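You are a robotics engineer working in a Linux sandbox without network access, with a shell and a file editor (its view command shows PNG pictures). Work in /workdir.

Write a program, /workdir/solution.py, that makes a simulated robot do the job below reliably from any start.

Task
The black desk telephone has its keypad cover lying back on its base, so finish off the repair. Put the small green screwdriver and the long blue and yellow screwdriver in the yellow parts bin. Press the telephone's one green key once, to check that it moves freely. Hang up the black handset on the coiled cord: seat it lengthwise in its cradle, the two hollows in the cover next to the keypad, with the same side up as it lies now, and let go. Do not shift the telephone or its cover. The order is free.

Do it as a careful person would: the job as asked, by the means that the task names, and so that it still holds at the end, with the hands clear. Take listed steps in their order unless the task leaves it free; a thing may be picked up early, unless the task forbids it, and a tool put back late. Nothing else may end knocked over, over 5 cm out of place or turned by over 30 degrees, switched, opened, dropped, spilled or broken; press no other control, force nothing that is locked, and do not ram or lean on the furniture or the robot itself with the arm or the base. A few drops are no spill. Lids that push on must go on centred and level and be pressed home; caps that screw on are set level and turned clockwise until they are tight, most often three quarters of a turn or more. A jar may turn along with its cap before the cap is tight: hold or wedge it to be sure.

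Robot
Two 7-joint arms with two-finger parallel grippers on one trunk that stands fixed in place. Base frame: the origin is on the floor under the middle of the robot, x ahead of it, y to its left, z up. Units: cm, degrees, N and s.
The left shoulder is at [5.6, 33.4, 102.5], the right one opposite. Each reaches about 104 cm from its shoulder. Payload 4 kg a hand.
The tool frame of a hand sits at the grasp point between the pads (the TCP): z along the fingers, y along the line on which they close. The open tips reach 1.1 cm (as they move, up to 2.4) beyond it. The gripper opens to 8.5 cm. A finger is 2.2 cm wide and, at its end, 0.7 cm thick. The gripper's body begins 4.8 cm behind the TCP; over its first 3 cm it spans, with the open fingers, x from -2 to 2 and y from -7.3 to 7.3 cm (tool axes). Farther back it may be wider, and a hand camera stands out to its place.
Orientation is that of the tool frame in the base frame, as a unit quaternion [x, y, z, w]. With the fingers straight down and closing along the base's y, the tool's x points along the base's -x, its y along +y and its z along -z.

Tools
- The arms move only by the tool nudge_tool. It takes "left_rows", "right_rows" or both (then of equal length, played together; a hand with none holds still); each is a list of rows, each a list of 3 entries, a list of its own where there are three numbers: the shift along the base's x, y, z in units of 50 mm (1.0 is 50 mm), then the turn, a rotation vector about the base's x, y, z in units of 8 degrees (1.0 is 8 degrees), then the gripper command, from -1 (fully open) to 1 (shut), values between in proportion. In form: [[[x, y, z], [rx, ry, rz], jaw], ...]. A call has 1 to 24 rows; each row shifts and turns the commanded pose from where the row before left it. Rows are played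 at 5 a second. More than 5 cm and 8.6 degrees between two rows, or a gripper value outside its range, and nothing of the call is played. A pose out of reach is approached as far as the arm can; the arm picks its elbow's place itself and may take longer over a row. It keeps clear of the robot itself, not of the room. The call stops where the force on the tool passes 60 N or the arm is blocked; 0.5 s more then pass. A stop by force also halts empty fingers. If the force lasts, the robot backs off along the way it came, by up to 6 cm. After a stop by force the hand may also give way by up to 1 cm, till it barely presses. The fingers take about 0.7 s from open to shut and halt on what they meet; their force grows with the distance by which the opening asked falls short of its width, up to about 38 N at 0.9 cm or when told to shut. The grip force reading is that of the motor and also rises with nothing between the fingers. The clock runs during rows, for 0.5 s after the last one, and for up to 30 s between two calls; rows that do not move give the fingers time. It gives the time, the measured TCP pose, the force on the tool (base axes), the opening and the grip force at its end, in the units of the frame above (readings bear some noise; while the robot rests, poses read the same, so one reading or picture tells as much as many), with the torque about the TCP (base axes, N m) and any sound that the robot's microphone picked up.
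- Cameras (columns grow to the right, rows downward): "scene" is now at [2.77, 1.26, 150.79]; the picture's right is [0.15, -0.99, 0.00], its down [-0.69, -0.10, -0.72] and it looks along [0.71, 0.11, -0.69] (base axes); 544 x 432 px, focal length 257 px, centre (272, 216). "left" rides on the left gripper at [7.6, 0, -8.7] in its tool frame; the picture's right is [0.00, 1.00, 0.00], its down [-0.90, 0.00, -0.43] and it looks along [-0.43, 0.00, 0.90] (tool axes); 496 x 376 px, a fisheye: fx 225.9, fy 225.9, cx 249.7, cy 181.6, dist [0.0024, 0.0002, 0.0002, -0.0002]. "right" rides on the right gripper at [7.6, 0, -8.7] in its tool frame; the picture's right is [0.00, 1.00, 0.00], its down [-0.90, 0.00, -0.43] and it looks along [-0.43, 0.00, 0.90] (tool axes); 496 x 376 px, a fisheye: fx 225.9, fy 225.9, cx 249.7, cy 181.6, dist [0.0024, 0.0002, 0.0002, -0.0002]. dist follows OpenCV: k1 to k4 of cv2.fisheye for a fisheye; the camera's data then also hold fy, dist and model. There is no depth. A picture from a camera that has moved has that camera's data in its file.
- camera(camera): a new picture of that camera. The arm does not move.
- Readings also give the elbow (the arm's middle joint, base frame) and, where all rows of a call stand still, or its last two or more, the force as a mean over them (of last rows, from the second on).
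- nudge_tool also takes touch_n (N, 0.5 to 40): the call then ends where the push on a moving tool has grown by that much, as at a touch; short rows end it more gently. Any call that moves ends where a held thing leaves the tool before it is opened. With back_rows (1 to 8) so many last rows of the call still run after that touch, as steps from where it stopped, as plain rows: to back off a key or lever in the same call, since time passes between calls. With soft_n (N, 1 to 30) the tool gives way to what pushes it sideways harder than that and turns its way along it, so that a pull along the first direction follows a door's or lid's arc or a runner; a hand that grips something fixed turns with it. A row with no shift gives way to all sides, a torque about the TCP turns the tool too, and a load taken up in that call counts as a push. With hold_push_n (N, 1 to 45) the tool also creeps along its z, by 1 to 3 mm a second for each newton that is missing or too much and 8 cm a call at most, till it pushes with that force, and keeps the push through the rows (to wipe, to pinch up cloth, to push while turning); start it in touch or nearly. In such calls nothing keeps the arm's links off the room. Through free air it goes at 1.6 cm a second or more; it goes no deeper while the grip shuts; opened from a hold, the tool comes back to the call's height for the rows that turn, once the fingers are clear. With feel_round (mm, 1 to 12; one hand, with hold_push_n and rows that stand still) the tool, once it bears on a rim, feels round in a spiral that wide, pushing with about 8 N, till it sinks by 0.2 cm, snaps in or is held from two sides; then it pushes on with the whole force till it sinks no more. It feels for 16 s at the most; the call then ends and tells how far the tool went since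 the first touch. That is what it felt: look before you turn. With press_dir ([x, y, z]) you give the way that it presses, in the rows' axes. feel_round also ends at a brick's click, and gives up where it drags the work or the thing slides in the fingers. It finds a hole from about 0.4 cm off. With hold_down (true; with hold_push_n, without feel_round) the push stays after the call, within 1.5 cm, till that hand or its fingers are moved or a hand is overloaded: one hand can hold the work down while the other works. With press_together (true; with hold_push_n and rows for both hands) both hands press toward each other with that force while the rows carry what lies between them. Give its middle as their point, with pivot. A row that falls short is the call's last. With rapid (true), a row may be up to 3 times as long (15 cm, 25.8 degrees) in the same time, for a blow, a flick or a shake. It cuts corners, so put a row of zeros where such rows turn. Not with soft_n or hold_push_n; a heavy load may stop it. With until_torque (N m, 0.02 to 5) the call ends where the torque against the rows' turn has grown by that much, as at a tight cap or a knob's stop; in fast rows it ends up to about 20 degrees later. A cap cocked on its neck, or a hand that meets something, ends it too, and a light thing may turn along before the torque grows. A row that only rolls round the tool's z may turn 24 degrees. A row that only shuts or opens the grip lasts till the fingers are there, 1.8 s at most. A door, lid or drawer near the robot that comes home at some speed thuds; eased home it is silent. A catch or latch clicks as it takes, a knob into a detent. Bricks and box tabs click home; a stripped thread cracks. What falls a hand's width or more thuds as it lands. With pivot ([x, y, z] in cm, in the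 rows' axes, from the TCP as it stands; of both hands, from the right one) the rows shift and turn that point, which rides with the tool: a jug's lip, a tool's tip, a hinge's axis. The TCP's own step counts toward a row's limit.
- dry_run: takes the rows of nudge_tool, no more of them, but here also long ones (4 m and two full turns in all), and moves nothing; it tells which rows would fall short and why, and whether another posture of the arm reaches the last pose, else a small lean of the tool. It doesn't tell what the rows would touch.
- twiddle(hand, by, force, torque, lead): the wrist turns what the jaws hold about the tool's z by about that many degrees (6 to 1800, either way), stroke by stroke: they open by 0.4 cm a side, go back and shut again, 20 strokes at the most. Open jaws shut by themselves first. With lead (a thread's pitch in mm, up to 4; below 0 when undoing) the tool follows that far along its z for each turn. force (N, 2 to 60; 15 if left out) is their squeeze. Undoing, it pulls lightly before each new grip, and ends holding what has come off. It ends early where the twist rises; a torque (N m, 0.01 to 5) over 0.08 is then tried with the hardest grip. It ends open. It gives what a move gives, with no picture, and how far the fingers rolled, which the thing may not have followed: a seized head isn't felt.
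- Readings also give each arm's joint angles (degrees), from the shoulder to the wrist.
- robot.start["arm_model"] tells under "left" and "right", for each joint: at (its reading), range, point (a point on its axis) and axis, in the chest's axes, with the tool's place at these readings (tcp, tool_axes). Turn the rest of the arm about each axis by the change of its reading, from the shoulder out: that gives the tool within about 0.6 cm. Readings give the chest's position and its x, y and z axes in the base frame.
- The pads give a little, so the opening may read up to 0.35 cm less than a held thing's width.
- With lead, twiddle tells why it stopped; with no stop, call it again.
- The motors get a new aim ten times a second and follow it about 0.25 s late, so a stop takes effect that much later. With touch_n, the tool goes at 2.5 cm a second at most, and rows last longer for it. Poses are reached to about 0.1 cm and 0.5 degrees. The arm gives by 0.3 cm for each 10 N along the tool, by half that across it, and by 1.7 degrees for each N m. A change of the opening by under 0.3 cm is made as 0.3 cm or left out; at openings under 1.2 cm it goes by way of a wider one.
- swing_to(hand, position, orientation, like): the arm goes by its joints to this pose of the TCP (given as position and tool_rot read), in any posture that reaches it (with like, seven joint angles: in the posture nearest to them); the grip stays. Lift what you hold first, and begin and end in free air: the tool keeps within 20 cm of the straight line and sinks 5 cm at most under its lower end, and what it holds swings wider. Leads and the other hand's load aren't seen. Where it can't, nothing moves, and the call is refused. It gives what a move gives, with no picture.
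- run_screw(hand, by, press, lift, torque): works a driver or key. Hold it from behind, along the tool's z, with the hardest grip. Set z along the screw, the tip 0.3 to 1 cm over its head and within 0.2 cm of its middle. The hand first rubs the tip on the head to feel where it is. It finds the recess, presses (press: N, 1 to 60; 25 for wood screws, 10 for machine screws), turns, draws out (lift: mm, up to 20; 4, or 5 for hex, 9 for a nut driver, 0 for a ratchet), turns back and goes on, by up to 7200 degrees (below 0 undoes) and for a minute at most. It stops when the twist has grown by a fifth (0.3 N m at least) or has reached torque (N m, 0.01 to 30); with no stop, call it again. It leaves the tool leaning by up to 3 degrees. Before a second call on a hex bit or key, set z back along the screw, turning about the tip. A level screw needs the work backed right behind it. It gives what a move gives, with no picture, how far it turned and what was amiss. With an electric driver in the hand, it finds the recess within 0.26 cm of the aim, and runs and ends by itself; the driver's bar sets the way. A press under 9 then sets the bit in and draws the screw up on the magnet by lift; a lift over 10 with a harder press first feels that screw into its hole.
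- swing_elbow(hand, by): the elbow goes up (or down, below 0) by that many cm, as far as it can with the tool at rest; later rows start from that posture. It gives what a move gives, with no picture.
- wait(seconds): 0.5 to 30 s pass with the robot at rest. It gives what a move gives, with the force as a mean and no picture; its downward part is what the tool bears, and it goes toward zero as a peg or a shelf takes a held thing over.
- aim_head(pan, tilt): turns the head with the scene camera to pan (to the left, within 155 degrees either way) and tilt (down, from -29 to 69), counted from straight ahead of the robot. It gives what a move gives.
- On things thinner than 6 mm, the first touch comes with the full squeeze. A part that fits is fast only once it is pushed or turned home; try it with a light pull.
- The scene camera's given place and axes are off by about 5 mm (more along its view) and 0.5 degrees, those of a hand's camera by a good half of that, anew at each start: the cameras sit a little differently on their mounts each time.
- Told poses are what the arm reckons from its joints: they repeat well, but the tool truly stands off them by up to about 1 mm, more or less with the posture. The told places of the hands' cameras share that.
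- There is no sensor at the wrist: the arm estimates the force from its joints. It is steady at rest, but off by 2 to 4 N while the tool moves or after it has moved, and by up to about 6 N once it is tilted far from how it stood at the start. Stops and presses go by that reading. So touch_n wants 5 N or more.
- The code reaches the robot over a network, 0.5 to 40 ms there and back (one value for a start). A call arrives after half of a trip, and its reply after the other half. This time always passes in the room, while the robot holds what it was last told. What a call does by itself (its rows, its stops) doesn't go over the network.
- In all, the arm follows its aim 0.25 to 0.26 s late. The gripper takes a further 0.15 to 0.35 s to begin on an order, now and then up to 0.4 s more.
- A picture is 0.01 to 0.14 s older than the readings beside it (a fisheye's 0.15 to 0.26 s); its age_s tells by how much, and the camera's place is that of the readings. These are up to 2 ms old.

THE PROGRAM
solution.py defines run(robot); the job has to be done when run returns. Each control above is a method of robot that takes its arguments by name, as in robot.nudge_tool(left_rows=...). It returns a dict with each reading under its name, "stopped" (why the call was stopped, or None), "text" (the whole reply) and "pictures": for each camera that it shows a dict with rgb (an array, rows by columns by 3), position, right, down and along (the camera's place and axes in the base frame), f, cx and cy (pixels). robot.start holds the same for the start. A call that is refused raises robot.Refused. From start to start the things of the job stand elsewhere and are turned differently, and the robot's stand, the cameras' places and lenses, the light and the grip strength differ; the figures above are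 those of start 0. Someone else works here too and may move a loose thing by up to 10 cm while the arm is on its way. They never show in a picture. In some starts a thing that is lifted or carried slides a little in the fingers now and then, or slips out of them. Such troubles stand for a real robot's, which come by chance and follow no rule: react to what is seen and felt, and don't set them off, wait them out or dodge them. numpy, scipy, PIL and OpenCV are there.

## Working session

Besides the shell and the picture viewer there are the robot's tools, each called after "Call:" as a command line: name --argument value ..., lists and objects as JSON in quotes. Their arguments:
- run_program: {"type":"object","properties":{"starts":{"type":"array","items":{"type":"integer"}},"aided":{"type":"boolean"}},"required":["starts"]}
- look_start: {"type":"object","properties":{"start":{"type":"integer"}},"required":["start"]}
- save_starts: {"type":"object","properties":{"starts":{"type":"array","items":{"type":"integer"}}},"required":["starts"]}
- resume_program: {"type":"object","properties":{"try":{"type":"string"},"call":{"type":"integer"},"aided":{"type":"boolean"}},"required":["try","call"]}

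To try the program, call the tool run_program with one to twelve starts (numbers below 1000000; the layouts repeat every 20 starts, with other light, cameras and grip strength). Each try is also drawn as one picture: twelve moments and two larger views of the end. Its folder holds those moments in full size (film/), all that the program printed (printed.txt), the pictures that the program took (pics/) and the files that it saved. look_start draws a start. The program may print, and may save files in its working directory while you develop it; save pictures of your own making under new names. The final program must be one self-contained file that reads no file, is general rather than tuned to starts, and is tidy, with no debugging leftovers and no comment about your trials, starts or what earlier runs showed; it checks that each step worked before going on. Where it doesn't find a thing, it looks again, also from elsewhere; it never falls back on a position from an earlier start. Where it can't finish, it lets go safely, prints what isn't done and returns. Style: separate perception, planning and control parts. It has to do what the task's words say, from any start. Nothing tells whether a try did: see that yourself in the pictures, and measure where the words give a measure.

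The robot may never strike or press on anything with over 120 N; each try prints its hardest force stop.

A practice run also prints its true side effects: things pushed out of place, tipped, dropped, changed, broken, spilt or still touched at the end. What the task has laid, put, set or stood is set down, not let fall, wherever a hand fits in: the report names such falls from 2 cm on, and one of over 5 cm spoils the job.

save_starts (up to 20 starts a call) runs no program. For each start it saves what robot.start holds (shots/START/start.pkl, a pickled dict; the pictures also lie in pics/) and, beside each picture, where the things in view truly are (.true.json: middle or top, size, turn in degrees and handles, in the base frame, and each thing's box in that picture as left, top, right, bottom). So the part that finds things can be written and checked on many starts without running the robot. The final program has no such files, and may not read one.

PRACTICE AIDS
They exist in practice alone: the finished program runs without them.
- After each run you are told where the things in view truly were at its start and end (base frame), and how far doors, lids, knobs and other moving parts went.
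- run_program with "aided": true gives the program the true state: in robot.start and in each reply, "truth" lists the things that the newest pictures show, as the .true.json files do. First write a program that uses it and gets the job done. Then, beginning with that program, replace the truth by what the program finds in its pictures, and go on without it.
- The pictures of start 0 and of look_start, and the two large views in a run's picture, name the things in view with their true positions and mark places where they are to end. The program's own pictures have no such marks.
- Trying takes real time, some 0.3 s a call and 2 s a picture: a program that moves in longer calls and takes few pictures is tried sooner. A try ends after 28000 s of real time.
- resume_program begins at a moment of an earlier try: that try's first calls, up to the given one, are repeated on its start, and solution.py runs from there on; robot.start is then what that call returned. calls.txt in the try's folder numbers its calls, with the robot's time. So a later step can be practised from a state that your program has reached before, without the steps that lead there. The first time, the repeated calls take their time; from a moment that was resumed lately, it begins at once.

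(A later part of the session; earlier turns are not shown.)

Call:
run_program --starts '[2]'

```text
start 2: the program ran to its end; ended at 628 s after 283 calls; force stops 0; side effects: none; picture: runs/010_start2/film.png
truly, at the start (base frame, cm): green screwdriver middle [69.9, 17.6, 75.6], turned 135.0 degrees; parts bin middle [56.9, 25.8, 81.2], turned -45.0 degrees; blue screwdriver middle [66.0, -14.7, 75.9], turned -141.0 degrees; telephone handset middle [37.2, 10.5, 77.0], turned 166.0 degrees; handset cradle top [49.8, -6.3, 77.7], turned -45.0 degrees; star key middle [49.2, -13.5, 78.2], slid to -0.0 (shut 0.0, open 0.2); zero key middle [50.8, -15.1, 78.2], slid to -0.0 (shut 0.0, open 0.2); coiled cord middle [42.7, 14.0, 75.5]; hash key middle [52.4, -16.7, 78.2], slid to -0.0 (shut 0.0, open 0.2); telephone cover middle [54.4, -9.3, 78.0], turned -45.0 degrees; hook switch middle [54.7, -1.4, 78.6], slid to -0.0 (shut 0.0, open 0.6); telephone base middle [56.1, -7.8, 76.7], turned -46.0 degrees; smartphone middle [66.7, -25.1, 79.5], turned -40.0 degrees; strip of black tape middle [30.6, -2.0, 75.0], turned -45.0 degrees
truly, at the end (base frame, cm): green screwdriver middle [58.7, 30.9, 76.0], turned 12.0 degrees; parts bin middle [56.9, 25.8, 81.2], turned -45.0 degrees; blue screwdriver middle [58.0, 25.6, 76.3], turned 19.0 degrees; speaker key middle [54.2, -18.4, 78.2], slid to -0.0 (shut 0.0, open 0.2); telephone handset middle [49.7, -6.4, 79.7], turned -45.0 degrees; handset cradle top [49.7, -6.3, 77.7], turned -45.0 degrees
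truly, parts that move: star key slides from 0 (shut) to 2 (open) mm: -0 at the start, -0 to -0 on the way, -0 at the end; zero key slides from 0 (shut) to 2 (open) mm: -0 at the start, -0 to -0 on the way, -0 at the end; hash key slides from 0 (shut) to 2 (open) mm: -0 at the start, -0 to -0 on the way, -0 at the end; hook switch slides from 0 (shut) to 6 (open) mm: -0 at the start, -0 to 6 on the way, -0 at the end; multimeter dial turns from 0 (shut) to 90 (open) degrees: -0 at the start, -0 to -0 on the way, -0 at the end; speaker key slides from 0 (shut) to 2 (open) mm: -0 at the start, -0 to 1.5 on the way, -0 at the end; one key slides from 0 (shut) to 2 (open) mm: -0 at the start, -0 to -0 on the way, -0 at the end; four key slides from 0 (shut) to 2 (open) mm: -0 at the start, -0 to -0 on the way, -0 at the end
itch -2.1) rel (0.04 -0.03 -0.02|yaw 0.6 pitch -2.1)
    < look_at_load View
  > carry (43.18 -0.27 89.71|yaw 44.2 pitch -8.9)
    #262 nudge_tool R t=592 rows 18 at [42.0, 2.43, 88.89] F [-0.7, -0.1, -2.7] w 4.44 j3 -24
    #263 swing_elbow R t=593 at [41.98, 2.47, 88.85] F [-1.3, -0.4, -2.7] w 4.44 j3 -14
    #264 nudge_tool R t=595 rows 9 at [43.13, -0.15, 89.68] F [-1.5, -0.2, -2.5] w 4.44 j3 -26
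    #265 swing_elbow R t=596 at [43.18, -0.16, 89.73] F [-1.6, 0.3, -2.4] w 4.44 j3 -17
  > look_at_load
    #267 camera right
      fit_held [0.4s] told (43.32 -0.05 88.78|yaw 45.0 pitch -5.0) fitted (43.41 0.03 89.03|yaw 44.4 pitch -1.1) rel (0.14 0.00 0.24|yaw -0.6 pitch 3.9)
  < look_at_load View
  > measure_keypad right View
      phone (54.41 -9.30 75.00|yaw -45.0 pitch -0.0) keys 17 {'left': [0.09, 0.07, -0.32, 0.05, -0.01, 0.03], 'right': [0.34, -0.19, -0.58, -0.56, -0.08, 0.09]}
  < measure_keypad True
  > carry (49.39 -6.78 89.43|yaw 45.0 pitch -12.8)
    #268 nudge_tool R t=599 rows 5 at [49.38, -6.69, 89.41] F [-1.5, -0.8, -3.3] w 4.44 j3 -19
  > feel_toward (49.39 -6.78 82.33|yaw 45.0 pitch -12.8)
    #269 nudge_tool R t=604 rows 19 at [49.33, -6.73, 82.3] F [-1.7, -0.8, -2.9] w 4.44 j3 -15
  < feel_toward 0.09
  > press (49.39 -6.78 81.43|yaw 45.0 pitch -12.8) [0.0, 0.0, -1.0] array(10,) 6.00
    #270 nudge_tool R t=605 rows 3 at [49.35, -6.73, 82.04] F [-1.0, -2.3, -3.1] w 4.44 j3 -15
    #271 nudge_tool R t=606 rows 3 at [49.39, -6.71, 81.87] F [-1.0, -0.4, -2.8] w 4.44 j3 -15
    #272 nudge_tool R t=607 rows 3 at [49.41, -6.69, 81.82] F [-1.7, 1.3, 1.4] w 4.44 j3 -15
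    #273 nudge_tool R t=608 rows 3 at [49.47, -6.65, 81.66] F [-3.0, 1.5, 2.2] w 4.44 j3 -15 heard: click
    #274 nudge_tool R t=609 rows 3 at [49.44, -6.69, 81.6] F [-3.3, 0.6, 5.2] w 4.44 j3 -15
  < press True
  > let_go
    #275 nudge_tool R t=611 rows 3 at [49.43, -6.72, 81.6] F [-2.8, 1.0, -0.9] w 6.04 j3 -15
    #276 nudge_tool R t=613 rows 7 at [49.35, -6.74, 89.3] F [-1.5, -1.3, 0.3] w 6.04 j3 -18
    #277 nudge_tool R t=614 rows 3 at [49.34, -6.7, 95.35] F [-1.4, -1.3, -2.6] w 6.04 j3 -20
    #278 nudge_tool R t=616 rows 3 at [49.35, -6.71, 95.35] F [-1.3, -1.3, -2.5] w 8.52 j3 -20
> check_cradle
  #279 swing_to R t=619 at [25.96, -26.01, 118.04] F [-0.4, -0.3, -3.5] w 8.52 j3 1
  #280 swing_to L t=623 at [51.77, -12.05, 95.51] F [2.7, 2.1, -0.6] w 8.52 j3 -0
  #282 camera left
#283 swing_to L t=628 at [25.89, 26.07, 117.96] F [2.2, 1.2, -0.6] w 8.52 j3 1
Done.
cpu 96 s
```

View /workdir/runs/010_start2/film.png

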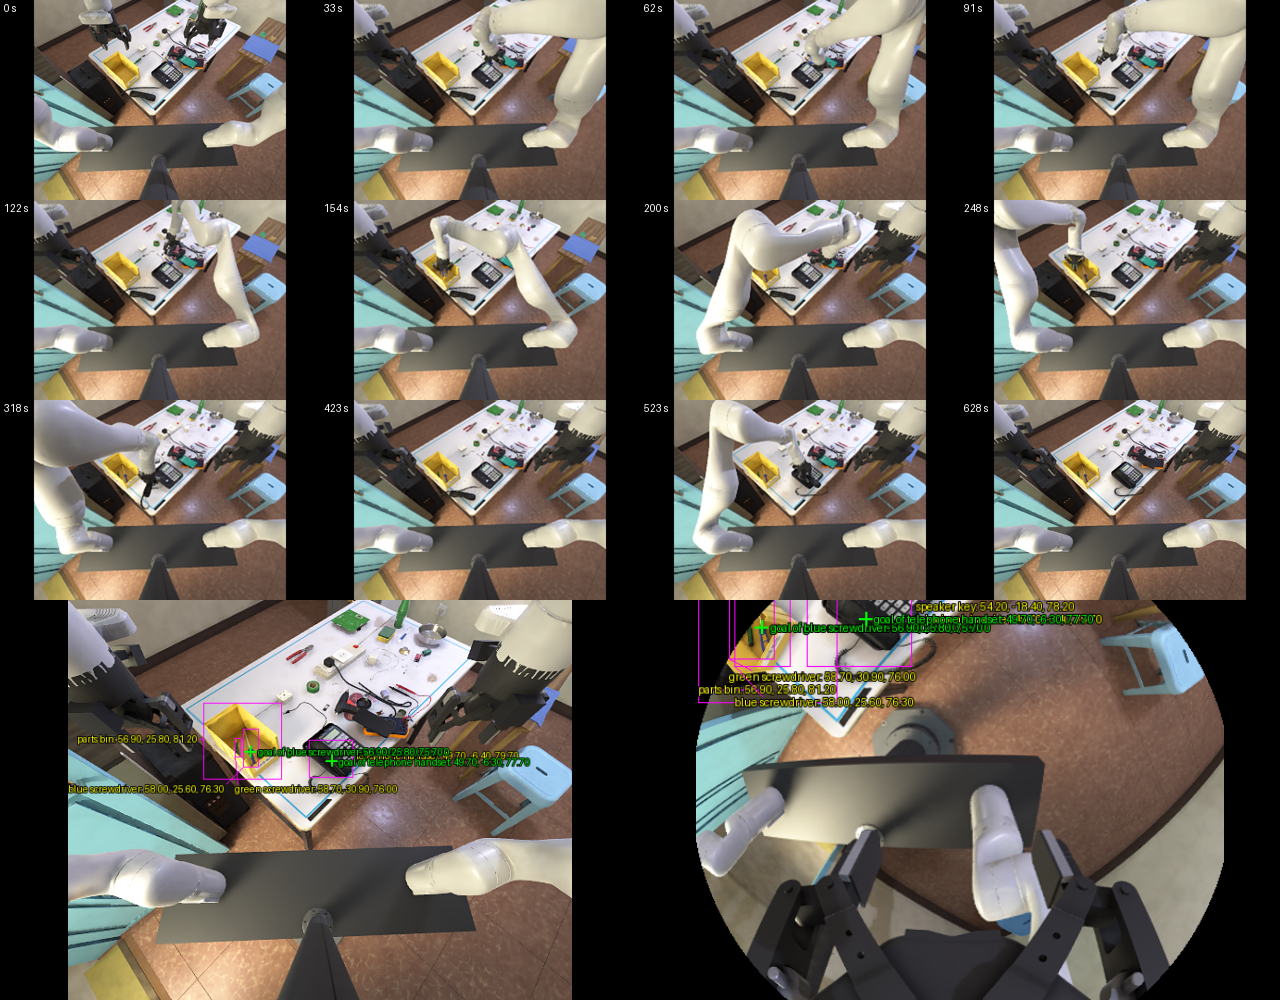

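```bash
cd /workdir && cut -c1-190 runs/010_start2/printed.txt | head -210
```

```text
> survey
  #1 nudge_tool L t=2 rows 8 at [25.95, 25.99, 118.03] F [0.6, -2.2, 0.6] w 8.52 j3 -18
  #2 swing_to L t=12 at [26.0, 25.99, 117.98] F [1.5, -0.3, 0.3] w 8.52 j3 0
  #3 nudge_tool R t=14 rows 7 at [25.94, -26.0, 117.96] F [-0.6, -0.3, -0.6] w 8.52 j3 -26
  #4 swing_to R t=25 at [25.96, -26.02, 117.99] F [0.6, -0.8, -0.7] w 8.52 j3 0
  #5 camera scene
    locate telephone (54.90 -8.62 75.00|yaw -46.0 pitch -0.0)
    locate parts bin (57.75 26.74 75.00|yaw -45.1 pitch -0.0)
    locate handset (37.83 11.30 78.00|yaw -105.0 pitch -0.0)
> press_key
  > calibrate right
    #6 swing_to R t=34 at [51.88, -11.52, 95.43] F [-0.8, -0.4, -1.6] w 8.52 j3 2
    #8 camera right
    > measure_keypad right View
        phone (54.70 -9.11 75.00|yaw -44.8 pitch -0.0) keys 17 {'right': [0.0, 0.0, -0.59, -0.01, 0.01, 0.0]}
    < measure_keypad True
    #9 swing_to R t=45 at [53.68, -16.89, 95.52] F [-1.2, 1.6, -1.3] w 8.52 j3 -2
    #11 camera right
    > measure_keypad right View
        phone (54.46 -9.34 75.00|yaw -44.9 pitch -0.0) keys 17 {'right': [0.23, 0.03, -0.61, -0.05, 0.2, 0.0]}
    < measure_keypad True
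    #12 swing_to R t=52 at [51.24, -15.17, 103.56] F [-1.4, -2.7, -1.8] w 8.52 j3 3
    #14 camera right
    > measure_keypad right View
        phone (54.46 -9.34 75.00|yaw -44.8 pitch -0.0) keys 17 {'right': [0.26, -0.16, -0.61, -0.45, 0.14, -0.01]}
    < measure_keypad True
  #15 swing_to R t=56 at [54.4, -18.46, 96.78] F [-2.5, -0.2, -0.8] w 8.52 j3 2
  #16 nudge_tool R t=58 rows 6 at [54.06, -18.82, 86.12] F [-1.7, -2.1, -0.2] w 8.52 j3 3
  #18 camera right
  > measure_keypad right View
      phone (54.47 -9.33 75.00|yaw -45.0 pitch -0.0) keys 8 {'right': [0.3, -0.26, -0.58, -0.63, 0.07, 0.14]}
  < measure_keypad True
  #19 nudge_tool R t=62 rows 3 at [54.08, -18.79, 86.15] F [-1.6, -1.7, -0.3] w 0.00 j3 3
  #20 nudge_tool R t=63 rows 4 at [54.3, -18.47, 81.78] F [-1.1, 0.3, -1.6] w 0.00 j3 5
  > press (54.36 -18.47 81.16|yaw -9.4 pitch -21.7) [0.1, 0.1, -1.0] array(8,) 8.00
    #21 nudge_tool R t=64 rows 3 at [54.29, -18.49, 81.32] F [-2.5, -1.1, -2.7] w 0.00 j3 6
    #22 nudge_tool R t=65 rows 3 at [54.3, -18.45, 81.13] F [-1.8, -1.3, -1.1] w 0.00 j3 6
    #23 nudge_tool R t=66 rows 3 at [54.33, -18.45, 81.01] F [-2.3, -0.5, -0.5] w 0.00 j3 6
    #24 nudge_tool R t=67 rows 3 at [54.33, -18.42, 80.88] F [-1.6, 0.4, 1.9] w 0.00 j3 6 heard: click
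    #25 nudge_tool R t=68 rows 3 at [54.33, -18.39, 80.84] F [-1.5, 0.1, 3.4] w 0.00 j3 6
  < press True
  #26 nudge_tool R t=70 rows 7 at [54.34, -18.45, 88.71] F [-1.5, -0.2, -1.5] w 0.00 j3 3
  #27 nudge_tool R t=72 rows 3 at [54.32, -18.44, 96.81] F [-1.6, -1.0, -0.3] w 0.00 j3 1
  #28 nudge_tool R t=74 rows 3 at [54.34, -18.45, 96.71] F [-2.4, 0.6, -1.2] w 8.52 j3 1
> stow blue screwdriver
  > check_bin
    #29 swing_to R t=77 at [25.97, -25.95, 117.97] F [0.3, -0.4, -2.8] w 8.52 j3 2
    #30 swing_to L t=80 at [54.87, 27.09, 99.86] F [0.3, 0.0, 0.3] w 8.52 j3 0
    #32 camera left
      locate parts bin (56.94 25.89 75.00|yaw -44.9 pitch -0.0)
      in bin {}
  > pick_up blue screwdriver function
    > hover_over blue screwdriver function
      > find blue screwdriver
        #33 swing_to L t=86 at [25.98, 26.0, 118.01] F [1.8, 1.2, 1.3] w 8.52 j3 0
        #34 swing_to R t=90 at [53.4, 6.42, 95.49] F [-1.2, -2.5, -2.0] w 8.52 j3 -1
        #36 camera right
          locate blue screwdriver (66.50 -15.21 75.90|yaw -139.2 pitch 3.0)
          locate parts bin (56.78 25.65 75.00|yaw -44.4 pitch -0.0)
          locate handset None
          locate green screwdriver (70.13 17.49 75.63|yaw 134.9 pitch 3.0)
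        #37 swing_to R t=97 at [25.94, -26.05, 118.04] F [-1.5, 1.1, -2.5] w 8.52 j3 1
        #38 swing_to L t=100 at [68.58, -9.68, 95.43] F [0.9, 0.2, -1.4] w 8.52 j3 -2
        #40 camera left
          locate blue screwdriver (66.09 -14.69 75.90|yaw -141.7 pitch 3.0)
          locate parts bin None
          locate handset None
          locate green screwdriver None
      > calibrate right
      #41 swing_to L t=108 at [25.97, 26.08, 117.94] F [3.3, -0.3, -1.1] w 8.52 j3 1
      #42 swing_to R t=115 at [70.74, -11.33, 95.73] F [-1.4, 0.6, -2.6] w 8.52 j3 3
      > refine right blue screwdriver Grasp('right', -5.7, 0, 0) open 4.1 cost 0.55 tool (70.71 -11.36 77.96|yaw -141.7 pitch -0.0)
        #44 camera right
          locate blue screwdriver (66.13 -14.66 75.90|yaw -141.4 pitch 3.0)
          locate parts bin (56.77 26.42 75.00|yaw -44.0 pitch -0.0)
      < refine Grasp('right', -5.7, 0, 0) open 4.1 cost 0.58 tool (70.73 -11.31 77.96|yaw -141.4 pitch -0.0)
      #45 nudge_tool R t=119 rows 6 at [70.68, -11.31, 85.99] F [0.6, 0.7, -2.7] w 8.52 j3 3
      > refine right blue screwdriver Grasp('right', -5.7, 0, 0) open 4.1 cost 0.58 tool (70.73 -11.31 77.96|yaw -141.4 pitch -0.0)
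        #47 camera right
          locate blue screwdriver (66.13 -14.59 75.90|yaw -141.3 pitch 3.0)
          locate parts bin (56.76 26.08 75.00|yaw -44.4 pitch -0.0)
      < refine Grasp('right', -5.7, 0, 0) open 3.5 cost 0.65 tool (70.73 -11.22 77.92|yaw -141.3 pitch -0.0)
      #48 nudge_tool R t=122 rows 1 at [70.71, -11.26, 85.98] F [1.3, 0.0, -3.2] w 8.52 j3 3
    < hover_over Grasp('right', -5.7, 0, 0) open 3.5 cost 0.65 tool (70.73 -11.22 77.92|yaw -141.3 pitch -0.0)
    > close_on blue screwdriver Grasp('right', -5.7, 0, 0) open 3.5 cost 0.65 tool (70.73 -11.22 77.92|yaw -141.3 pitch -0.0)
      #49 nudge_tool R t=124 rows 3 at [70.71, -11.26, 85.95] F [1.1, 0.0, -3.1] w 3.49 j3 3
      > feel_toward (70.72 -11.21 77.85|yaw -141.3 pitch -0.0)
        #50 nudge_tool R t=129 rows 21 at [70.69, -11.28, 77.83] F [-1.2, 0.4, -1.3] w 3.49 j3 1
      < feel_toward 0.08
      #52 camera right
      #53 nudge_tool R t=131 rows 1 at [70.73, -11.27, 77.96] F [-1.6, 0.0, -0.3] w 3.49 j3 1
      #54 nudge_tool R t=133 rows 3 at [70.74, -11.28, 77.99] F [-1.3, -0.1, 0.1] w 2.75 j3 1
    < close_on True
    #55 nudge_tool R t=134 rows 7 at [70.7, -11.3, 85.96] F [-1.1, -1.4, -2.3] w 2.75 j3 2
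    > look_at_load
      #57 camera right
        fit_held [0.2s] told (66.10 -14.66 83.90|yaw -141.2 pitch 2.7) fitted (65.89 -14.88 83.86|yaw -141.1 pitch 4.0) rel (0.30 0.04 -0.02|yaw 0.2 pitch 1.3)
    < look_at_load View
  > lower_into_bin 3.50
      into_bin Placement(1.87 tool (52.04 23.66 78.37|yaw 17.8 pitch -0.9) thing (57.59 26.09 76.49|yaw 19.6 pitch 3.0))
    > carry (51.35 22.95 91.87|yaw 17.8 pitch -0.9)
      #58 nudge_tool R t=138 rows 6 at [70.72, -11.27, 93.78] F [-2.1, 1.1, -4.5] w 2.75 j3 2
      #59 nudge_tool R t=142 rows 18 at [59.05, 9.31, 95.64] F [-1.9, -1.8, -3.8] w 2.75 j3 -14
      #60 nudge_tool R t=145 rows 13 at [51.3, 22.97, 93.11] F [-1.5, -0.3, -2.3] w 2.75 j3 -25
      #61 swing_elbow R t=146 at [51.32, 22.94, 93.12] F [-1.7, -0.9, -3.1] w 2.75 j3 -16
      #62 nudge_tool R t=147 rows 1 at [51.37, 22.88, 91.86] F [-0.3, 0.0, -1.8] w 2.75 j3 -16
    > look_at_load
      #64 camera right
        fit_held [0.2s] told (56.88 25.31 89.96|yaw 19.4 pitch 2.9) fitted (56.74 25.28 89.75|yaw 20.1 pitch 3.0) rel (-0.13 -0.07 -0.21|yaw 0.6 pitch 0.3)
    < look_at_load View
      locate parts bin (57.13 25.95 75.00|yaw -44.7 pitch -0.0)
      into_bin Placement(1.87 tool (52.46 23.66 78.38|yaw 16.7 pitch -1.0) thing (57.92 25.96 76.30|yaw 19.3 pitch 3.0))
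    > carry (51.78 22.98 91.88|yaw 16.7 pitch -1.0)
      #65 nudge_tool R t=149 rows 1 at [51.32, 22.94, 93.26] F [-1.5, 1.9, -3.8] w 2.75 j3 -15
      #66 nudge_tool R t=150 rows 1 at [51.77, 22.95, 93.32] F [-2.4, -0.5, -4.1] w 2.75 j3 -15
      #67 nudge_tool R t=151 rows 1 at [51.8, 22.95, 92.02] F [-1.7, 0.2, -1.2] w 2.75 j3 -15
    > feel_toward (51.78 22.98 86.38|yaw 16.7 pitch -1.0)
      #68 nudge_tool R t=154 rows 15 at [51.84, 22.93, 86.31] F [-2.5, -0.6, -0.9] w 2.75 j3 -15
    < feel_toward 0.11
    > feel_toward (52.46 23.66 86.38|yaw 16.7 pitch -1.0)
      #69 nudge_tool R t=155 rows 3 at [52.45, 23.59, 86.31] F [-1.7, 0.0, -1.8] w 2.75 j3 -15
    < feel_toward 0.10
    > feel_toward (52.46 23.66 78.38|yaw 16.7 pitch -1.0)
      #70 nudge_tool R t=160 rows 21 at [52.49, 23.62, 78.44] F [-2.0, 0.1, -0.9] w 2.75 j3 -15
    < feel_toward 0.08
    > let_go 13.50
      #71 nudge_tool R t=162 rows 3 at [52.49, 23.6, 78.37] F [0.0, 0.8, -1.0] w 4.32 j3 -15
      #72 nudge_tool R t=165 rows 12 at [52.45, 23.59, 91.88] F [-0.4, 0.3, -1.8] w 4.32 j3 -14
      #73 nudge_tool R t=166 rows 2 at [52.5, 23.66, 96.58] F [-2.1, 0.2, -1.3] w 4.32 j3 -15
      #74 nudge_tool R t=168 rows 3 at [52.48, 23.68, 96.55] F [-2.0, 0.3, -1.2] w 8.52 j3 -15
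  < lower_into_bin True
  > check_bin
    #75 swing_to R t=170 at [55.21, 23.8, 99.94] F [-2.0, -0.3, -2.5] w 8.52 j3 -1
    #77 camera right
      locate parts bin (56.92 25.84 75.00|yaw -44.8 pitch -0.0)
      in bin {'blue screwdriver': (24, [53.2, 23.7, 76.2])}
> stow green screwdriver
  > pick_up green screwdriver function
    > hover_over green screwdriver function
      > find green screwdriver
        #78 swing_to R t=175 at [25.89, -26.06, 118.01] F [-0.9, 0.2, -2.1] w 8.52 j3 1
        #79 swing_to L t=179 at [68.56, 16.92, 95.45] F [1.4, -1.3, 1.3] w 8.52 j3 1
        #81 camera left
          locate green screwdriver (70.14 17.58 75.63|yaw 135.0 pitch 3.0)
          locate parts bin None
          locate handset None
      > calibrate left
        #82 swing_to L t=190 at [54.66, -11.23, 95.43] F [1.6, 2.3, 2.7] w 8.52 j3 -2
        #84 camera left
        > measure_keypad left View
            phone (54.47 -9.33 75.00|yaw -45.1 pitch -0.0) keys 17 {'left': [-0.03, 0.03, -0.32, -0.03, -0.03, -0.04], 'right': [0.3, -0.25, -0.58, -0.62, 0.06, 0.16]}
        < measure_keypad True
        #85 swing_to L t=200 at [51.07, -14.9, 95.54] F [0.3, 1.4, -0.6] w 8.52 j3 2
        #87 camera left
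        > measure_keypad left View
            phone (54.41 -9.30 75.00|yaw -45.0 pitch -0.0) keys 17 {'left': [0.05, 0.03, -0.3, -0.02, 0.07, -0.07], 'right': [0.34, -0.18, -0.61, -0.54, -0.07, 0.15]}
        < measure_keypad True
        #88 swing_to L t=206 at [51.77, -12.04, 103.55] F [0.4, -1.2, -1.9] w 8.52 j3 -2
        #90 camera left
        > measure_keypad left View
            phone (54.41 -9.30 75.00|yaw -45.0 pitch -0.0) keys 17 {'left': [0.08, 0.04, -0.31, -0.01, 0.01, -0.07], 'right': [0.34, -0.18, -0.61, -0.54, -0.07, 0.15]}
        < measure_keypad True
      #91 swing_to L t=210 at [71.67, 16.06, 95.16] F [0.4, 2.0, 1.7] w 8.52 j3 -1
      > refine left green screwdriver Grasp('left', -2.2, 180, 0) open 3.0 cost 0.24 tool (71.69 16.03 77.65|yaw -45.0 pitch -0.0)
        #93 camera left
          locate green screwdriver (70.04 17.48 75.63|yaw 135.0 pitch 3.0)
          locate parts bin (56.84 25.85 75.00|yaw -45.2 pitch -0.0)
      < refine Grasp('left', -2.2, 180, 0) open 3.0 cost 0.24 tool (71.60 15.92 77.65|yaw -45.0 pitch -0.0)
      #94 nudge_tool L t=213 rows 5 at [71.63, 15.84, 85.78] F [1.5, 1.3, -0.7] w 8.52 j3 -1
      > refine left green screwdriver Grasp('left', -2.2, 180, 0) open 3.0 cost 0.24 tool (71.60 15.92 77.65|yaw -45.0 pitch -0.0)
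        #96 camera left
          locate green screwdriver (70.02 17.48 75.63|yaw 135.7 pitch 3.0)
          locate parts bin None
      < refine Grasp('left', -2.2, 180, 0) open 3.0 cost 0.24 tool (71.59 15.95 77.65|yaw -44.3 pitch -0.0)
      #97 nudge_tool L t=216 rows 1 at [71.63, 15.98, 85.71] F [-0.4, -2.1, 0.0] w 8.52 j3 -1
    < hover_over Grasp('left', -2.2, 180, 0) open 3.0 cost 0.24 tool (71.59 15.95 77.65|yaw -44.3 pitch -0.0)
    > close_on green screwdriver Grasp('left', -2.2, 180, 0) open 3.0 cost 0.24 tool (71.59 15.95 77.65|yaw -44.3 pitch -0.0)
      #98 nudge_tool L t=218 rows 3 at [71.63, 15.94, 85.74] F [-0.3, 0.9, -0.9] w 2.96 j3 -1
      > feel_toward (71.59 15.95 77.58|yaw -44.3 pitch -0.0)
        #99 nudge_tool L t=223 rows 21 at [71.57, 15.96, 77.57] F [2.1, 0.6, 0.4] w 2.96 j3 -1
      < feel_toward 0.02
      #101 camera left
      #102 nudge_tool L t=225 rows 1 at [71.6, 15.95, 77.76] F [1.1, -0.2, 0.1] w 2.96 j3 -1
      #103 nudge_tool L t=226 rows 3 at [71.61, 15.95, 77.78] F [1.2, -0.2, 0.3] w 1.51 j3 -1
    < close_on True
    #104 nudge_tool L t=228 rows 7 at [71.56, 15.93, 85.71] F [1.7, 0.0, -0.8] w 1.51 j3 -2
    > look_at_load
      #106 camera left
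        fit_held [0.1s] told (69.99 17.47 83.69|yaw 135.5 pitch 2.9) fitted (69.74 17.69 83.28|yaw 135.4 pitch -0.8) rel (0.35 0.01 -0.39|yaw -0.0 pitch -3.7)
    < look_at_load View
  > lower_into_bin 3.50
      into_bin Placement(0.20 tool (56.98 29.26 78.53|yaw -168.9 pitch -3.6) thing (59.15 30.55 76.10|yaw 10.8 pitch 3.0))
    > carry (56.69 28.98 92.03|yaw -168.9 pitch -3.6)
      #107 nudge_tool L t=231 rows 5 at [71.6, 15.93, 92.85] F [1.2, 0.0, -1.8] w 1.51 j3 -2
      #108 nudge_tool L t=235 rows 18 at [61.42, 24.74, 93.36] F [1.4, 0.3, -0.7] w 1.51 j3 -13
      #109 nudge_tool L t=238 rows 10 at [56.76, 28.93, 93.12] F [0.7, -0.7, 0.8] w 1.51 j3 -20
      #110 swing_elbow L t=239 at [56.78, 28.91, 93.1] F [1.2, 0.7, -0.3] w 1.51 j3 -9
      #111 nudge_tool L t=240 rows 1 at [56.65, 28.91, 92.07] F [2.4, 1.5, 0.1] w 1.51 j3 -9
    > look_at_load
      #113 camera left
        fit_held [0.2s] told (58.83 30.20 89.68|yaw 10.8 pitch 2.8) fitted (59.17 30.39 89.41|yaw 9.7 pitch 0.2) rel (0.38 0.03 -0.28|yaw -0.2 pitch -2.8)
    < look_at_load View
      locate parts bin (57.03 26.18 75.00|yaw -44.4 pitch -0.0)
      into_bin Placement(0.25 tool (56.81 29.50 78.85|yaw -167.0 pitch -6.2) thing (59.14 31.04 76.03|yaw 11.6 pitch 3.0))
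    > carry (56.53 29.22 92.35|yaw -167.0 pitch -6.2)
      #114 nudge_tool L t=242 rows 1 at [56.73, 28.95, 93.29] F [0.8, -1.1, 0.3] w 1.51 j3 -10
      #115 nudge_tool L t=243 rows 1 at [56.57, 29.18, 93.5] F [-0.2, 1.3, -0.9] w 1.51 j3 -10
      #116 nudge_tool L t=244 rows 1 at [56.5, 29.15, 92.42] F [0.0, -0.6, -0.6] w 1.51 j3 -10
    > feel_toward (56.53 29.22 86.85|yaw -167.0 pitch -6.2)
      #117 nudge_tool L t=248 rows 15 at [56.52, 29.2, 86.84] F [1.9, 1.6, 1.1] w 1.51 j3 -9
```

```bash
cd /workdir && cut -c1-190 runs/010_start2/printed.txt | sed -n '211,400p' | grep -v "locate parts bin\|< feel\|> feel\|< look_at\|< measure\|> measure"
```

```text
      #118 nudge_tool L t=248 rows 2 at [56.81, 29.44, 86.88] F [-2.1, 0.0, 1.4] w 1.51 j3 -9
      #119 nudge_tool L t=253 rows 21 at [56.85, 29.47, 78.9] F [0.3, 1.5, 0.7] w 1.51 j3 -8
    > let_go 13.50
      #120 nudge_tool L t=255 rows 3 at [56.84, 29.47, 78.89] F [0.3, 1.5, 0.9] w 3.13 j3 -8
      #121 nudge_tool L t=258 rows 12 at [56.82, 29.39, 92.39] F [2.3, 0.9, -1.0] w 3.13 j3 -10
      #122 nudge_tool L t=259 rows 2 at [56.85, 29.48, 96.94] F [-0.1, 0.1, -0.3] w 3.13 j3 -10
      #123 nudge_tool L t=261 rows 3 at [56.86, 29.44, 96.91] F [1.6, 0.2, -0.9] w 8.52 j3 -10
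  < lower_into_bin True
  > check_bin
    #124 swing_to L t=270 at [25.94, 26.03, 117.95] F [1.1, 0.1, 0.2] w 8.52 j3 0
    #125 swing_to R t=274 at [55.16, 23.97, 99.89] F [-2.7, -1.6, -1.7] w 8.52 j3 -2
    #127 camera right
      in bin {'blue screwdriver': (24, [53.1, 23.9, 76.2]), 'green screwdriver': (26, [56.7, 30.6, 75.9])}
> hang_up
  > pick_up handset function
    > hover_over handset function
      > find handset
        #128 swing_to R t=279 at [36.95, 9.79, 95.43] F [-1.7, -0.3, -1.0] w 8.52 j3 -1
        #130 camera right
          locate handset (37.27 10.50 78.00|yaw -104.5 pitch -0.0)
      > calibrate left
      #131 swing_to R t=286 at [26.02, -25.99, 118.02] F [-1.5, 1.7, -1.3] w 8.52 j3 1
      #132 swing_to L t=292 at [37.3, 10.57, 95.57] F [-1.5, 1.2, -2.1] w 8.52 j3 -1
      > refine left handset Grasp('left', 0.0, 0, 6) open 7.0 cost 0.06 tool (37.35 10.57 78.91|yaw -104.1 pitch -6.0)
        #134 camera left
          locate handset (37.24 10.48 78.00|yaw -104.4 pitch -0.0)
      < refine Grasp('left', 0.0, 0, 6) open 7.0 cost 0.06 tool (37.33 10.56 78.91|yaw -104.0 pitch -6.0)
      #135 nudge_tool L t=296 rows 5 at [37.31, 10.57, 86.87] F [2.1, 0.2, 1.5] w 8.52 j3 -2
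      > refine left handset Grasp('left', 0.0, 0, 6) open 7.0 cost 0.06 tool (37.33 10.56 78.91|yaw -104.0 pitch -6.0)
        #137 camera left
          locate handset (37.19 10.49 78.00|yaw -104.4 pitch -0.0)
      < refine Grasp('left', 0.0, 0, 6) open 7.0 cost 0.06 tool (37.28 10.57 78.91|yaw -104.0 pitch -6.0)
      #138 nudge_tool L t=300 rows 1 at [37.36, 10.57, 86.91] F [2.0, 0.3, 1.5] w 8.52 j3 -2
    < hover_over Grasp('left', 0.0, 0, 6) open 7.0 cost 0.06 tool (37.28 10.57 78.91|yaw -104.0 pitch -6.0)
    > close_on handset Grasp('left', 0.0, 0, 6) open 7.0 cost 0.06 tool (37.28 10.57 78.91|yaw -104.0 pitch -6.0)
      #139 nudge_tool L t=301 rows 3 at [37.36, 10.57, 86.91] F [2.0, 0.3, 1.5] w 7.04 j3 -2
        #140 nudge_tool L t=306 rows 23 at [37.36, 10.55, 78.37] F [0.7, 1.3, -1.5] w 7.04 j3 -3
      #142 camera left
      #143 nudge_tool L t=309 rows 1 at [37.37, 10.67, 78.9] F [0.8, 1.2, -0.3] w 7.04 j3 -3
      #144 nudge_tool L t=311 rows 3 at [37.38, 10.66, 78.94] F [0.0, 1.5, -0.6] w 4.44 j3 -3
    < close_on True
    #145 nudge_tool L t=312 rows 7 at [37.34, 10.64, 86.95] F [1.7, 1.6, -1.0] w 4.44 j3 -1
    > look_at_load
      #147 camera left
        fit_held [0.5s] told (37.31 10.58 86.00|yaw -104.5 pitch 0.4) fitted (37.16 10.44 85.98|yaw -104.0 pitch 0.1) rel (0.18 -0.11 -0.02|yaw 0.5 pitch -0.3)
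  > carry (42.94 -0.30 89.69|yaw 44.9 pitch -10.7)
    #148 nudge_tool L t=318 rows 18 at [40.7, 4.25, 88.48] F [1.3, 0.0, -0.7] w 4.44 j3 27
    #149 swing_elbow L t=320 at [40.66, 4.35, 88.49] F [-0.6, -0.7, -1.1] w 4.44 j3 14
    #150 nudge_tool L t=323 rows 14 at [43.03, -0.28, 89.6] F [0.8, 0.9, 0.3] w 4.44 j3 34
    #151 swing_elbow L t=324 at [43.05, -0.24, 89.64] F [0.8, 0.8, -1.7] w 4.44 j3 28
  > look_at_load
    #153 camera left
      fit_held [4.3s] told (43.39 -0.13 88.73|yaw 44.6 pitch -4.8) fitted (42.42 -1.35 91.07|yaw 40.8 pitch -33.7) rel (-1.35 -0.17 2.47|yaw -3.5 pitch -29.0)
  > carry (49.67 -6.06 86.94|yaw 47.7 pitch 18.4)
    #154 nudge_tool L t=332 rows 7 at [49.76, -6.02, 86.93] F [0.2, 3.6, -2.2] w 4.44 j3 11
    #155 nudge_tool L t=334 rows 19 at [49.65, -6.06, 84.92] F [1.8, 0.2, -1.6] w 4.44 j3 10 STOPPED stopped in row 9 (left hand): the force on the tool changed by as much as was asked; the 
  #156 nudge_tool L t=336 rows 7 at [49.8, -5.98, 92.92] F [0.9, -0.3, -2.5] w 4.44 j3 12
  > carry (43.31 0.31 86.94|yaw 47.7 pitch 18.4)
    #157 nudge_tool L t=338 rows 6 at [43.38, 0.37, 86.94] F [2.2, -1.3, 0.2] w 4.44 j3 10
  > look_at_load
    #159 camera left
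      fit_held [5.9s] told (43.38 -0.12 88.74|yaw 44.9 pitch -5.1) fitted (43.52 0.54 86.65|yaw 45.4 pitch 22.8) rel (0.38 0.37 -2.14|yaw 0.5 pitch 27.9)
      phone (54.42 -9.30 75.00|yaw -45.1 pitch -0.0) keys 15 {'left': [0.1, 0.05, -0.32, 0.01, -0.02, 0.06], 'right': [0.35, -0.16, -0.61, -0.52, -0.09, 0.21]}
  > carry (49.47 -6.78 88.90|yaw 47.1 pitch -9.5)
    #160 nudge_tool L t=346 rows 1 at [43.37, 0.37, 88.24] F [1.7, 0.4, -0.1] w 4.44 j3 10
    #161 nudge_tool L t=347 rows 6 at [49.63, -6.72, 88.9] F [1.4, -0.1, 0.9] w 4.44 j3 25
    #162 nudge_tool L t=352 rows 19 at [49.67, -6.63, 82.06] F [0.0, 2.3, 3.7] w 4.44 j3 23
  #163 nudge_tool L t=354 rows 7 at [49.57, -6.7, 89.78] F [-0.5, 1.6, -1.2] w 4.44 j3 25
  > carry (43.12 -0.40 88.90|yaw 47.1 pitch -9.5)
    #164 nudge_tool L t=355 rows 5 at [43.21, -0.33, 88.92] F [1.2, 0.4, -1.1] w 4.44 j3 26
  > look_at_load
    #166 camera left
      fit_held [5.1s] told (43.45 -0.09 88.76|yaw 44.8 pitch -5.1) fitted (42.80 -1.37 90.18|yaw 43.1 pitch -30.2) rel (-1.23 -0.45 1.54|yaw -1.6 pitch -25.2)
  > carry (49.64 -5.97 87.15|yaw 48.5 pitch 15.6)
    #167 nudge_tool L t=363 rows 6 at [49.73, -5.93, 87.12] F [2.3, 0.8, -1.8] w 4.44 j3 11
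    #168 nudge_tool L t=367 rows 19 at [49.78, -6.18, 81.82] F [-0.4, 2.3, -1.8] w 4.44 j3 10 STOPPED stopped in row 16 (left hand): the force on the tool changed by as much as was asked; th
  #169 nudge_tool L t=369 rows 7 at [49.86, -6.19, 89.89] F [1.2, 0.8, -1.9] w 4.40 j3 11
  > carry (43.30 0.41 87.15|yaw 48.5 pitch 15.6)
    #170 nudge_tool L t=371 rows 6 at [43.3, 0.42, 87.24] F [1.4, 2.1, -3.1] w 4.40 j3 9
  > look_at_load
    #172 camera left
      fit_held [6.7s] told (43.38 -0.16 88.86|yaw 44.6 pitch -4.8) fitted (44.02 0.71 88.29|yaw 44.3 pitch -16.3) rel (1.02 0.17 -0.65|yaw -0.3 pitch -11.5)
  > carry (48.86 -6.99 87.87|yaw 49.0 pitch 27.1)
    #173 nudge_tool L t=380 rows 5 at [48.86, -6.97, 87.86] F [0.5, 2.0, -0.1] w 4.40 j3 5
    #174 nudge_tool L t=384 rows 19 at [48.97, -7.11, 83.14] F [-1.3, 0.9, -2.4] w 4.40 j3 4 STOPPED stopped in row 15 (left hand): the force on the tool changed by as much as was asked; the
  #175 nudge_tool L t=386 rows 7 at [48.92, -6.99, 91.24] F [0.3, 0.6, -1.8] w 4.40 j3 5
! hang_up: the handset did not settle on the hook
Could not hang up the handset: the handset did not settle on the hook
> recover
  > lay_on_table (37.28 10.57 78.91|yaw -104.0 pitch -6.0)
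    > carry (37.28 10.57 86.91|yaw -104.0 pitch -6.0)
      #176 nudge_tool L t=390 rows 18 at [42.32, 2.88, 89.81] F [-0.9, 0.4, 0.8] w 4.40 j3 -12
      #177 nudge_tool L t=393 rows 15 at [37.28, 10.67, 88.71] F [4.0, -0.7, -2.6] w 4.40 j3 -27
      #178 swing_elbow L t=395 at [37.27, 10.63, 88.7] F [0.2, 1.0, -2.5] w 4.40 j3 -13
      #179 nudge_tool L t=396 rows 2 at [37.22, 10.61, 86.94] F [1.7, 0.8, -2.4] w 4.40 j3 -13
      #180 nudge_tool L t=400 rows 21 at [37.24, 10.57, 79.09] F [-0.8, 0.7, 0.5] w 4.40 j3 -10
    > let_go
      #181 nudge_tool L t=402 rows 3 at [37.23, 10.62, 78.93] F [-0.4, 0.5, -1.8] w 6.00 j3 -11
      #182 nudge_tool L t=404 rows 7 at [37.19, 10.66, 86.96] F [0.7, -0.5, 0.2] w 6.00 j3 -13
      #183 nudge_tool L t=405 rows 4 at [37.28, 10.64, 95.64] F [0.5, 0.5, -1.0] w 6.00 j3 -14
      #184 nudge_tool L t=407 rows 3 at [37.21, 10.63, 95.58] F [1.2, 1.8, -0.9] w 8.48 j3 -14
> hang_up
  > pick_up handset function
    > hover_over handset function
      > find handset
        #185 swing_to L t=412 at [25.91, 26.07, 118.04] F [0.2, 0.7, -0.5] w 8.48 j3 0
        #186 swing_to R t=416 at [35.95, 8.96, 95.45] F [-2.9, -1.1, -1.6] w 8.52 j3 -1
        #188 camera right
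          locate handset (37.55 10.54 78.00|yaw -102.5 pitch -0.0)
      > calibrate left
      #189 swing_to R t=423 at [25.92, -26.04, 118.0] F [-2.2, -0.5, -1.8] w 8.52 j3 0
      #190 swing_to L t=429 at [37.64, 10.63, 95.57] F [1.4, 0.8, -0.2] w 8.48 j3 -1
      > refine left handset Grasp('left', 0.0, 0, 6) open 7.0 cost 0.06 tool (37.63 10.62 78.91|yaw -102.1 pitch -6.0)
        #192 camera left
          locate handset (37.49 10.49 78.00|yaw -102.4 pitch -0.0)
      < refine Grasp('left', 0.0, 0, 6) open 7.0 cost 0.07 tool (37.57 10.57 78.91|yaw -102.0 pitch -6.0)
      #193 nudge_tool L t=433 rows 5 at [37.6, 10.56, 86.83] F [0.9, 2.4, 1.8] w 8.48 j3 -0
      > refine left handset Grasp('left', 0.0, 0, 6) open 7.0 cost 0.07 tool (37.57 10.57 78.91|yaw -102.0 pitch -6.0)
        #195 camera left
          locate handset (37.45 10.54 78.00|yaw -102.2 pitch -0.0)
      < refine Grasp('left', 0.0, 0, 6) open 7.0 cost 0.07 tool (37.53 10.62 78.91|yaw -101.7 pitch -6.0)
      #196 nudge_tool L t=437 rows 1 at [37.52, 10.66, 86.94] F [2.8, 1.7, 0.4] w 8.48 j3 -0
    < hover_over Grasp('left', 0.0, 0, 6) open 7.0 cost 0.07 tool (37.53 10.62 78.91|yaw -101.7 pitch -6.0)
    > close_on handset Grasp('left', 0.0, 0, 6) open 7.0 cost 0.07 tool (37.53 10.62 78.91|yaw -101.7 pitch -6.0)
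      #197 nudge_tool L t=438 rows 3 at [37.54, 10.65, 86.95] F [2.2, 0.1, 1.6] w 7.00 j3 -0
        #198 nudge_tool L t=443 rows 23 at [37.51, 10.59, 78.38] F [1.1, 1.6, -0.9] w 7.00 j3 -3
      #200 camera left
      #201 nudge_tool L t=446 rows 1 at [37.63, 10.68, 78.97] F [1.6, 3.4, 0.3] w 7.00 j3 -3
      #202 nudge_tool L t=448 rows 3 at [37.62, 10.68, 78.96] F [1.6, 3.5, 1.1] w 4.44 j3 -3
    < close_on True
    #203 nudge_tool L t=450 rows 7 at [37.61, 10.68, 86.98] F [-1.5, 0.9, -1.7] w 4.44 j3 -0
    > look_at_load
      #205 camera left
        fit_held [0.4s] told (37.50 10.61 86.01|yaw -102.4 pitch -0.2) fitted (37.39 10.44 86.02|yaw -102.2 pitch 0.4) rel (0.18 -0.08 0.00|yaw 0.2 pitch 0.6)
  > carry (42.97 -0.32 89.66|yaw 45.1 pitch -11.6)
    #206 nudge_tool L t=455 rows 18 at [40.87, 3.98, 88.57] F [1.5, 0.0, 0.0] w 4.44 j3 29
    #207 swing_elbow L t=456 at [40.82, 4.03, 88.57] F [1.2, 0.1, -2.4] w 4.44 j3 17
    #208 nudge_tool L t=460 rows 13 at [43.01, -0.31, 89.68] F [-0.1, 1.3, -1.2] w 4.44 j3 36
    #209 swing_elbow L t=461 at [43.01, -0.31, 89.69] F [0.7, 0.3, -0.7] w 4.44 j3 30
  > look_at_load
    #211 camera left
      fit_held [5.8s] told (43.36 -0.13 88.81|yaw 45.0 pitch -5.3) fitted (42.43 -1.59 91.18|yaw 39.8 pitch -32.7) rel (-1.46 -0.36 2.52|yaw -4.7 pitch -27.4)
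  > carry (49.62 -5.88 86.84|yaw 49.1 pitch 16.0)
    #212 nudge_tool L t=470 rows 6 at [49.63, -5.95, 86.82] F [0.2, 0.5, -3.2] w 4.44 j3 14
    #213 nudge_tool L t=473 rows 19 at [49.84, -6.18, 81.79] F [-0.1, 1.2, 1.3] w 4.44 j3 12 STOPPED stopped in row 16 (left hand): the force on the tool changed by as much as was asked; the
```

```bash
cd /workdir && ls runs/010_start2/pics | grep png | tr '\n' ' '; cat dev/mont.py
```

```text
000_left.png 000_right.png 000_scene.png 007_scene.png 011_right.png 015_right.png 019_right.png 024_right.png 042_left.png 048_right.png 053_left.png 059_right.png 062_right.png 069_right.png 074_right.png 083_right.png 098_right.png 103_left.png 107_left.png 111_left.png 114_left.png 118_left.png 121_left.png 127_left.png 132_left.png 140_left.png 156_right.png 159_right.png 164_left.png 167_left.png 173_left.png 178_left.png 185_left.png 192_left.png 200_left.png 206_left.png 224_right.png 229_left.png 232_left.png 237_left.png 243_left.png 249_left.png 256_left.png 263_left.png 269_left.png 287_right.png 290_right.png 293_right.png 298_right.png 304_right.png 310_right.png 326_left.png import sys
from PIL import Image, ImageDraw
out=sys.argv[1]; cols=int(sys.argv[2]); sc=float(sys.argv[3]); fs=sys.argv[4:]
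ims=[Image.open(f).convert('RGB') for f in fs]
w=int(max(i.width for i in ims)*sc); h=int(max(i.height for i in ims)*sc)
rows=(len(ims)+cols-1)//cols
m=Image.new('RGB',(w*cols,h*rows))
for k,i in enumerate(ims):
    j=i.resize((int(i.width*sc),int(i.height*sc)),Image.LANCZOS)
    ImageDraw.Draw(j).text((3,3),'/'.join(fs[k].split('/')[-3:]),fill=(255,255,0))
    m.paste(j,((k%cols)*w,(k//cols)*h))
m.save(out)
```

```bash
cd /workdir/runs/010_start2/pics && python /workdir/dev/mont.py /workdir/view/a.png 3 1.0 178_left.png 185_left.png 192_left.png 206_left.png 304_right.png 310_right.png
```

```text
(no output)
```

View /workdir/view/a.png

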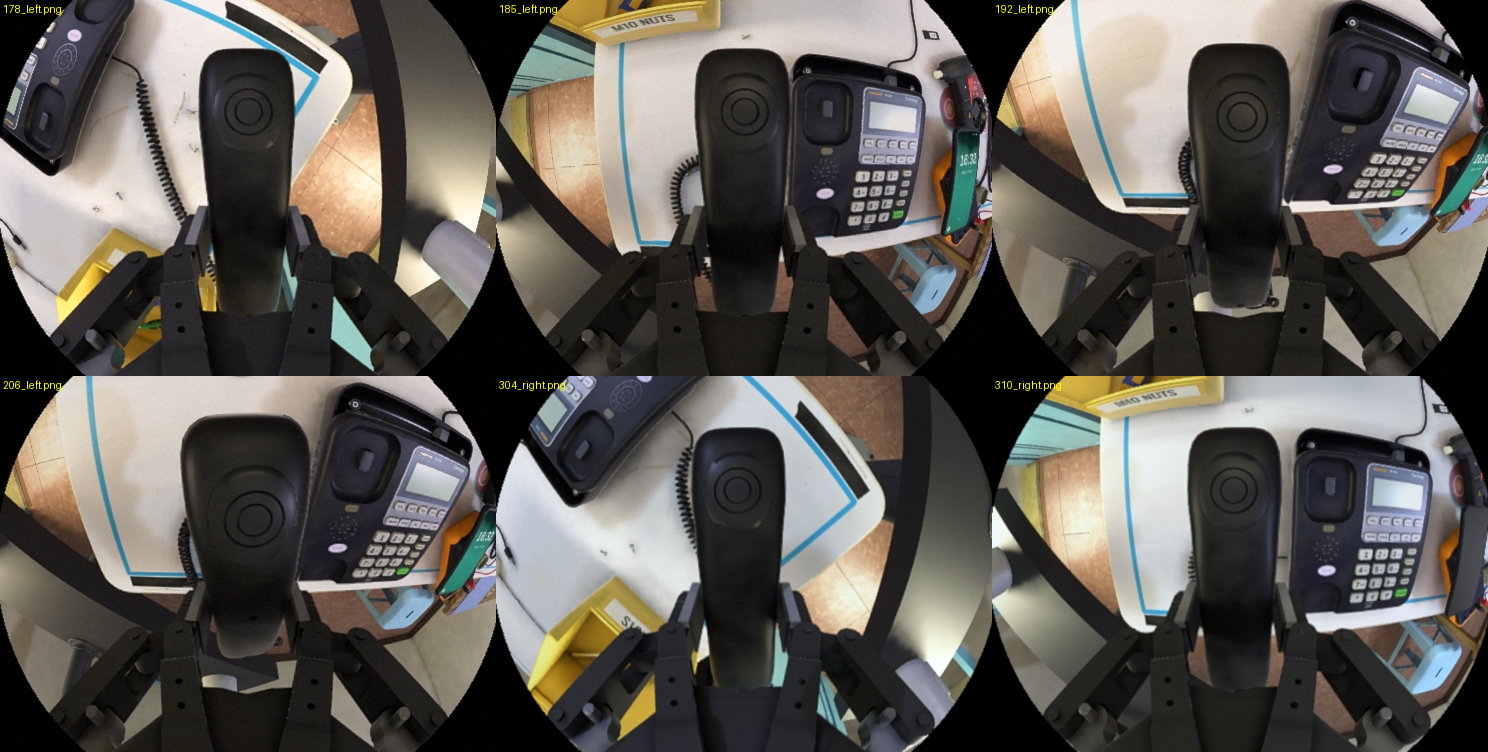

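```bash
cd /workdir && grep -n -i "hook\|handset" runs/009_start2/printed.txt | cut -c1-260 | tail -30; ls runs/009_start2/pics | tail -12; ls runs/010_start2 runs/010_start2/film
```

```text
6:      truth telephone handset [37.2, 10.5, 77.0] 166.0 0
7:      truth handset cradle [49.8, -6.3, 77.7] -45.0 None
114:      truth telephone handset [37.2, 10.5, 77.0] 166.0 0
115:      truth handset cradle [49.8, -6.3, 77.7] -45.0 None
118:      truth telephone handset [37.2, 10.5, 77.0] 166.0 0
120:      truth hook switch [54.7, -1.4, 78.6] None None
121:      truth telephone handset [37.2, 10.5, 77.0] 166.0 0
123:      truth hook switch [54.7, -1.4, 78.6] None None
127:      truth telephone handset [37.2, 10.5, 77.0] 166.0 0
131:      truth telephone handset [37.1, 10.6, 77.0] 166.0 0
135:      truth telephone handset [37.1, 10.6, 83.9] 165.0 0
137:      truth hook switch [54.7, -1.4, 78.6] None None
140:      truth telephone handset [37.1, 10.6, 84.0] 165.0 0
142:      truth hook switch [54.7, -1.4, 78.6] None None
146:      truth telephone handset [49.6, -6.5, 84.7] -45.0 5
148:      truth telephone handset [49.6, -6.5, 84.7] -45.0 5
159:      truth telephone handset [49.7, -6.5, 79.7] -45.0 5
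161:      truth telephone handset [49.7, -6.5, 79.7] -45.0 5
163:      truth telephone handset [49.7, -6.5, 79.7] -45.0 5
165:      truth telephone handset [49.7, -6.5, 79.7] -45.0 5
166:      truth telephone handset [49.7, -6.5, 79.7] -45.0 5
169_scene.json
169_scene.png
180_right.json
180_right.png
184_right.json
184_right.png
188_right.json
188_right.png
191_scene.json
191_scene.png
194_left.json
194_left.png
runs/010_start2:
calls.txt
film
film.png
pics
printed.txt
solution.py

runs/010_start2/film:
00_0s.png
01_33s.png
02_62s.png
03_91s.png
04_122s.png
05_154s.png
06_200s.png
07_248s.png
08_318s.png
09_423s.png
10_523s.png
11_628s.png
```

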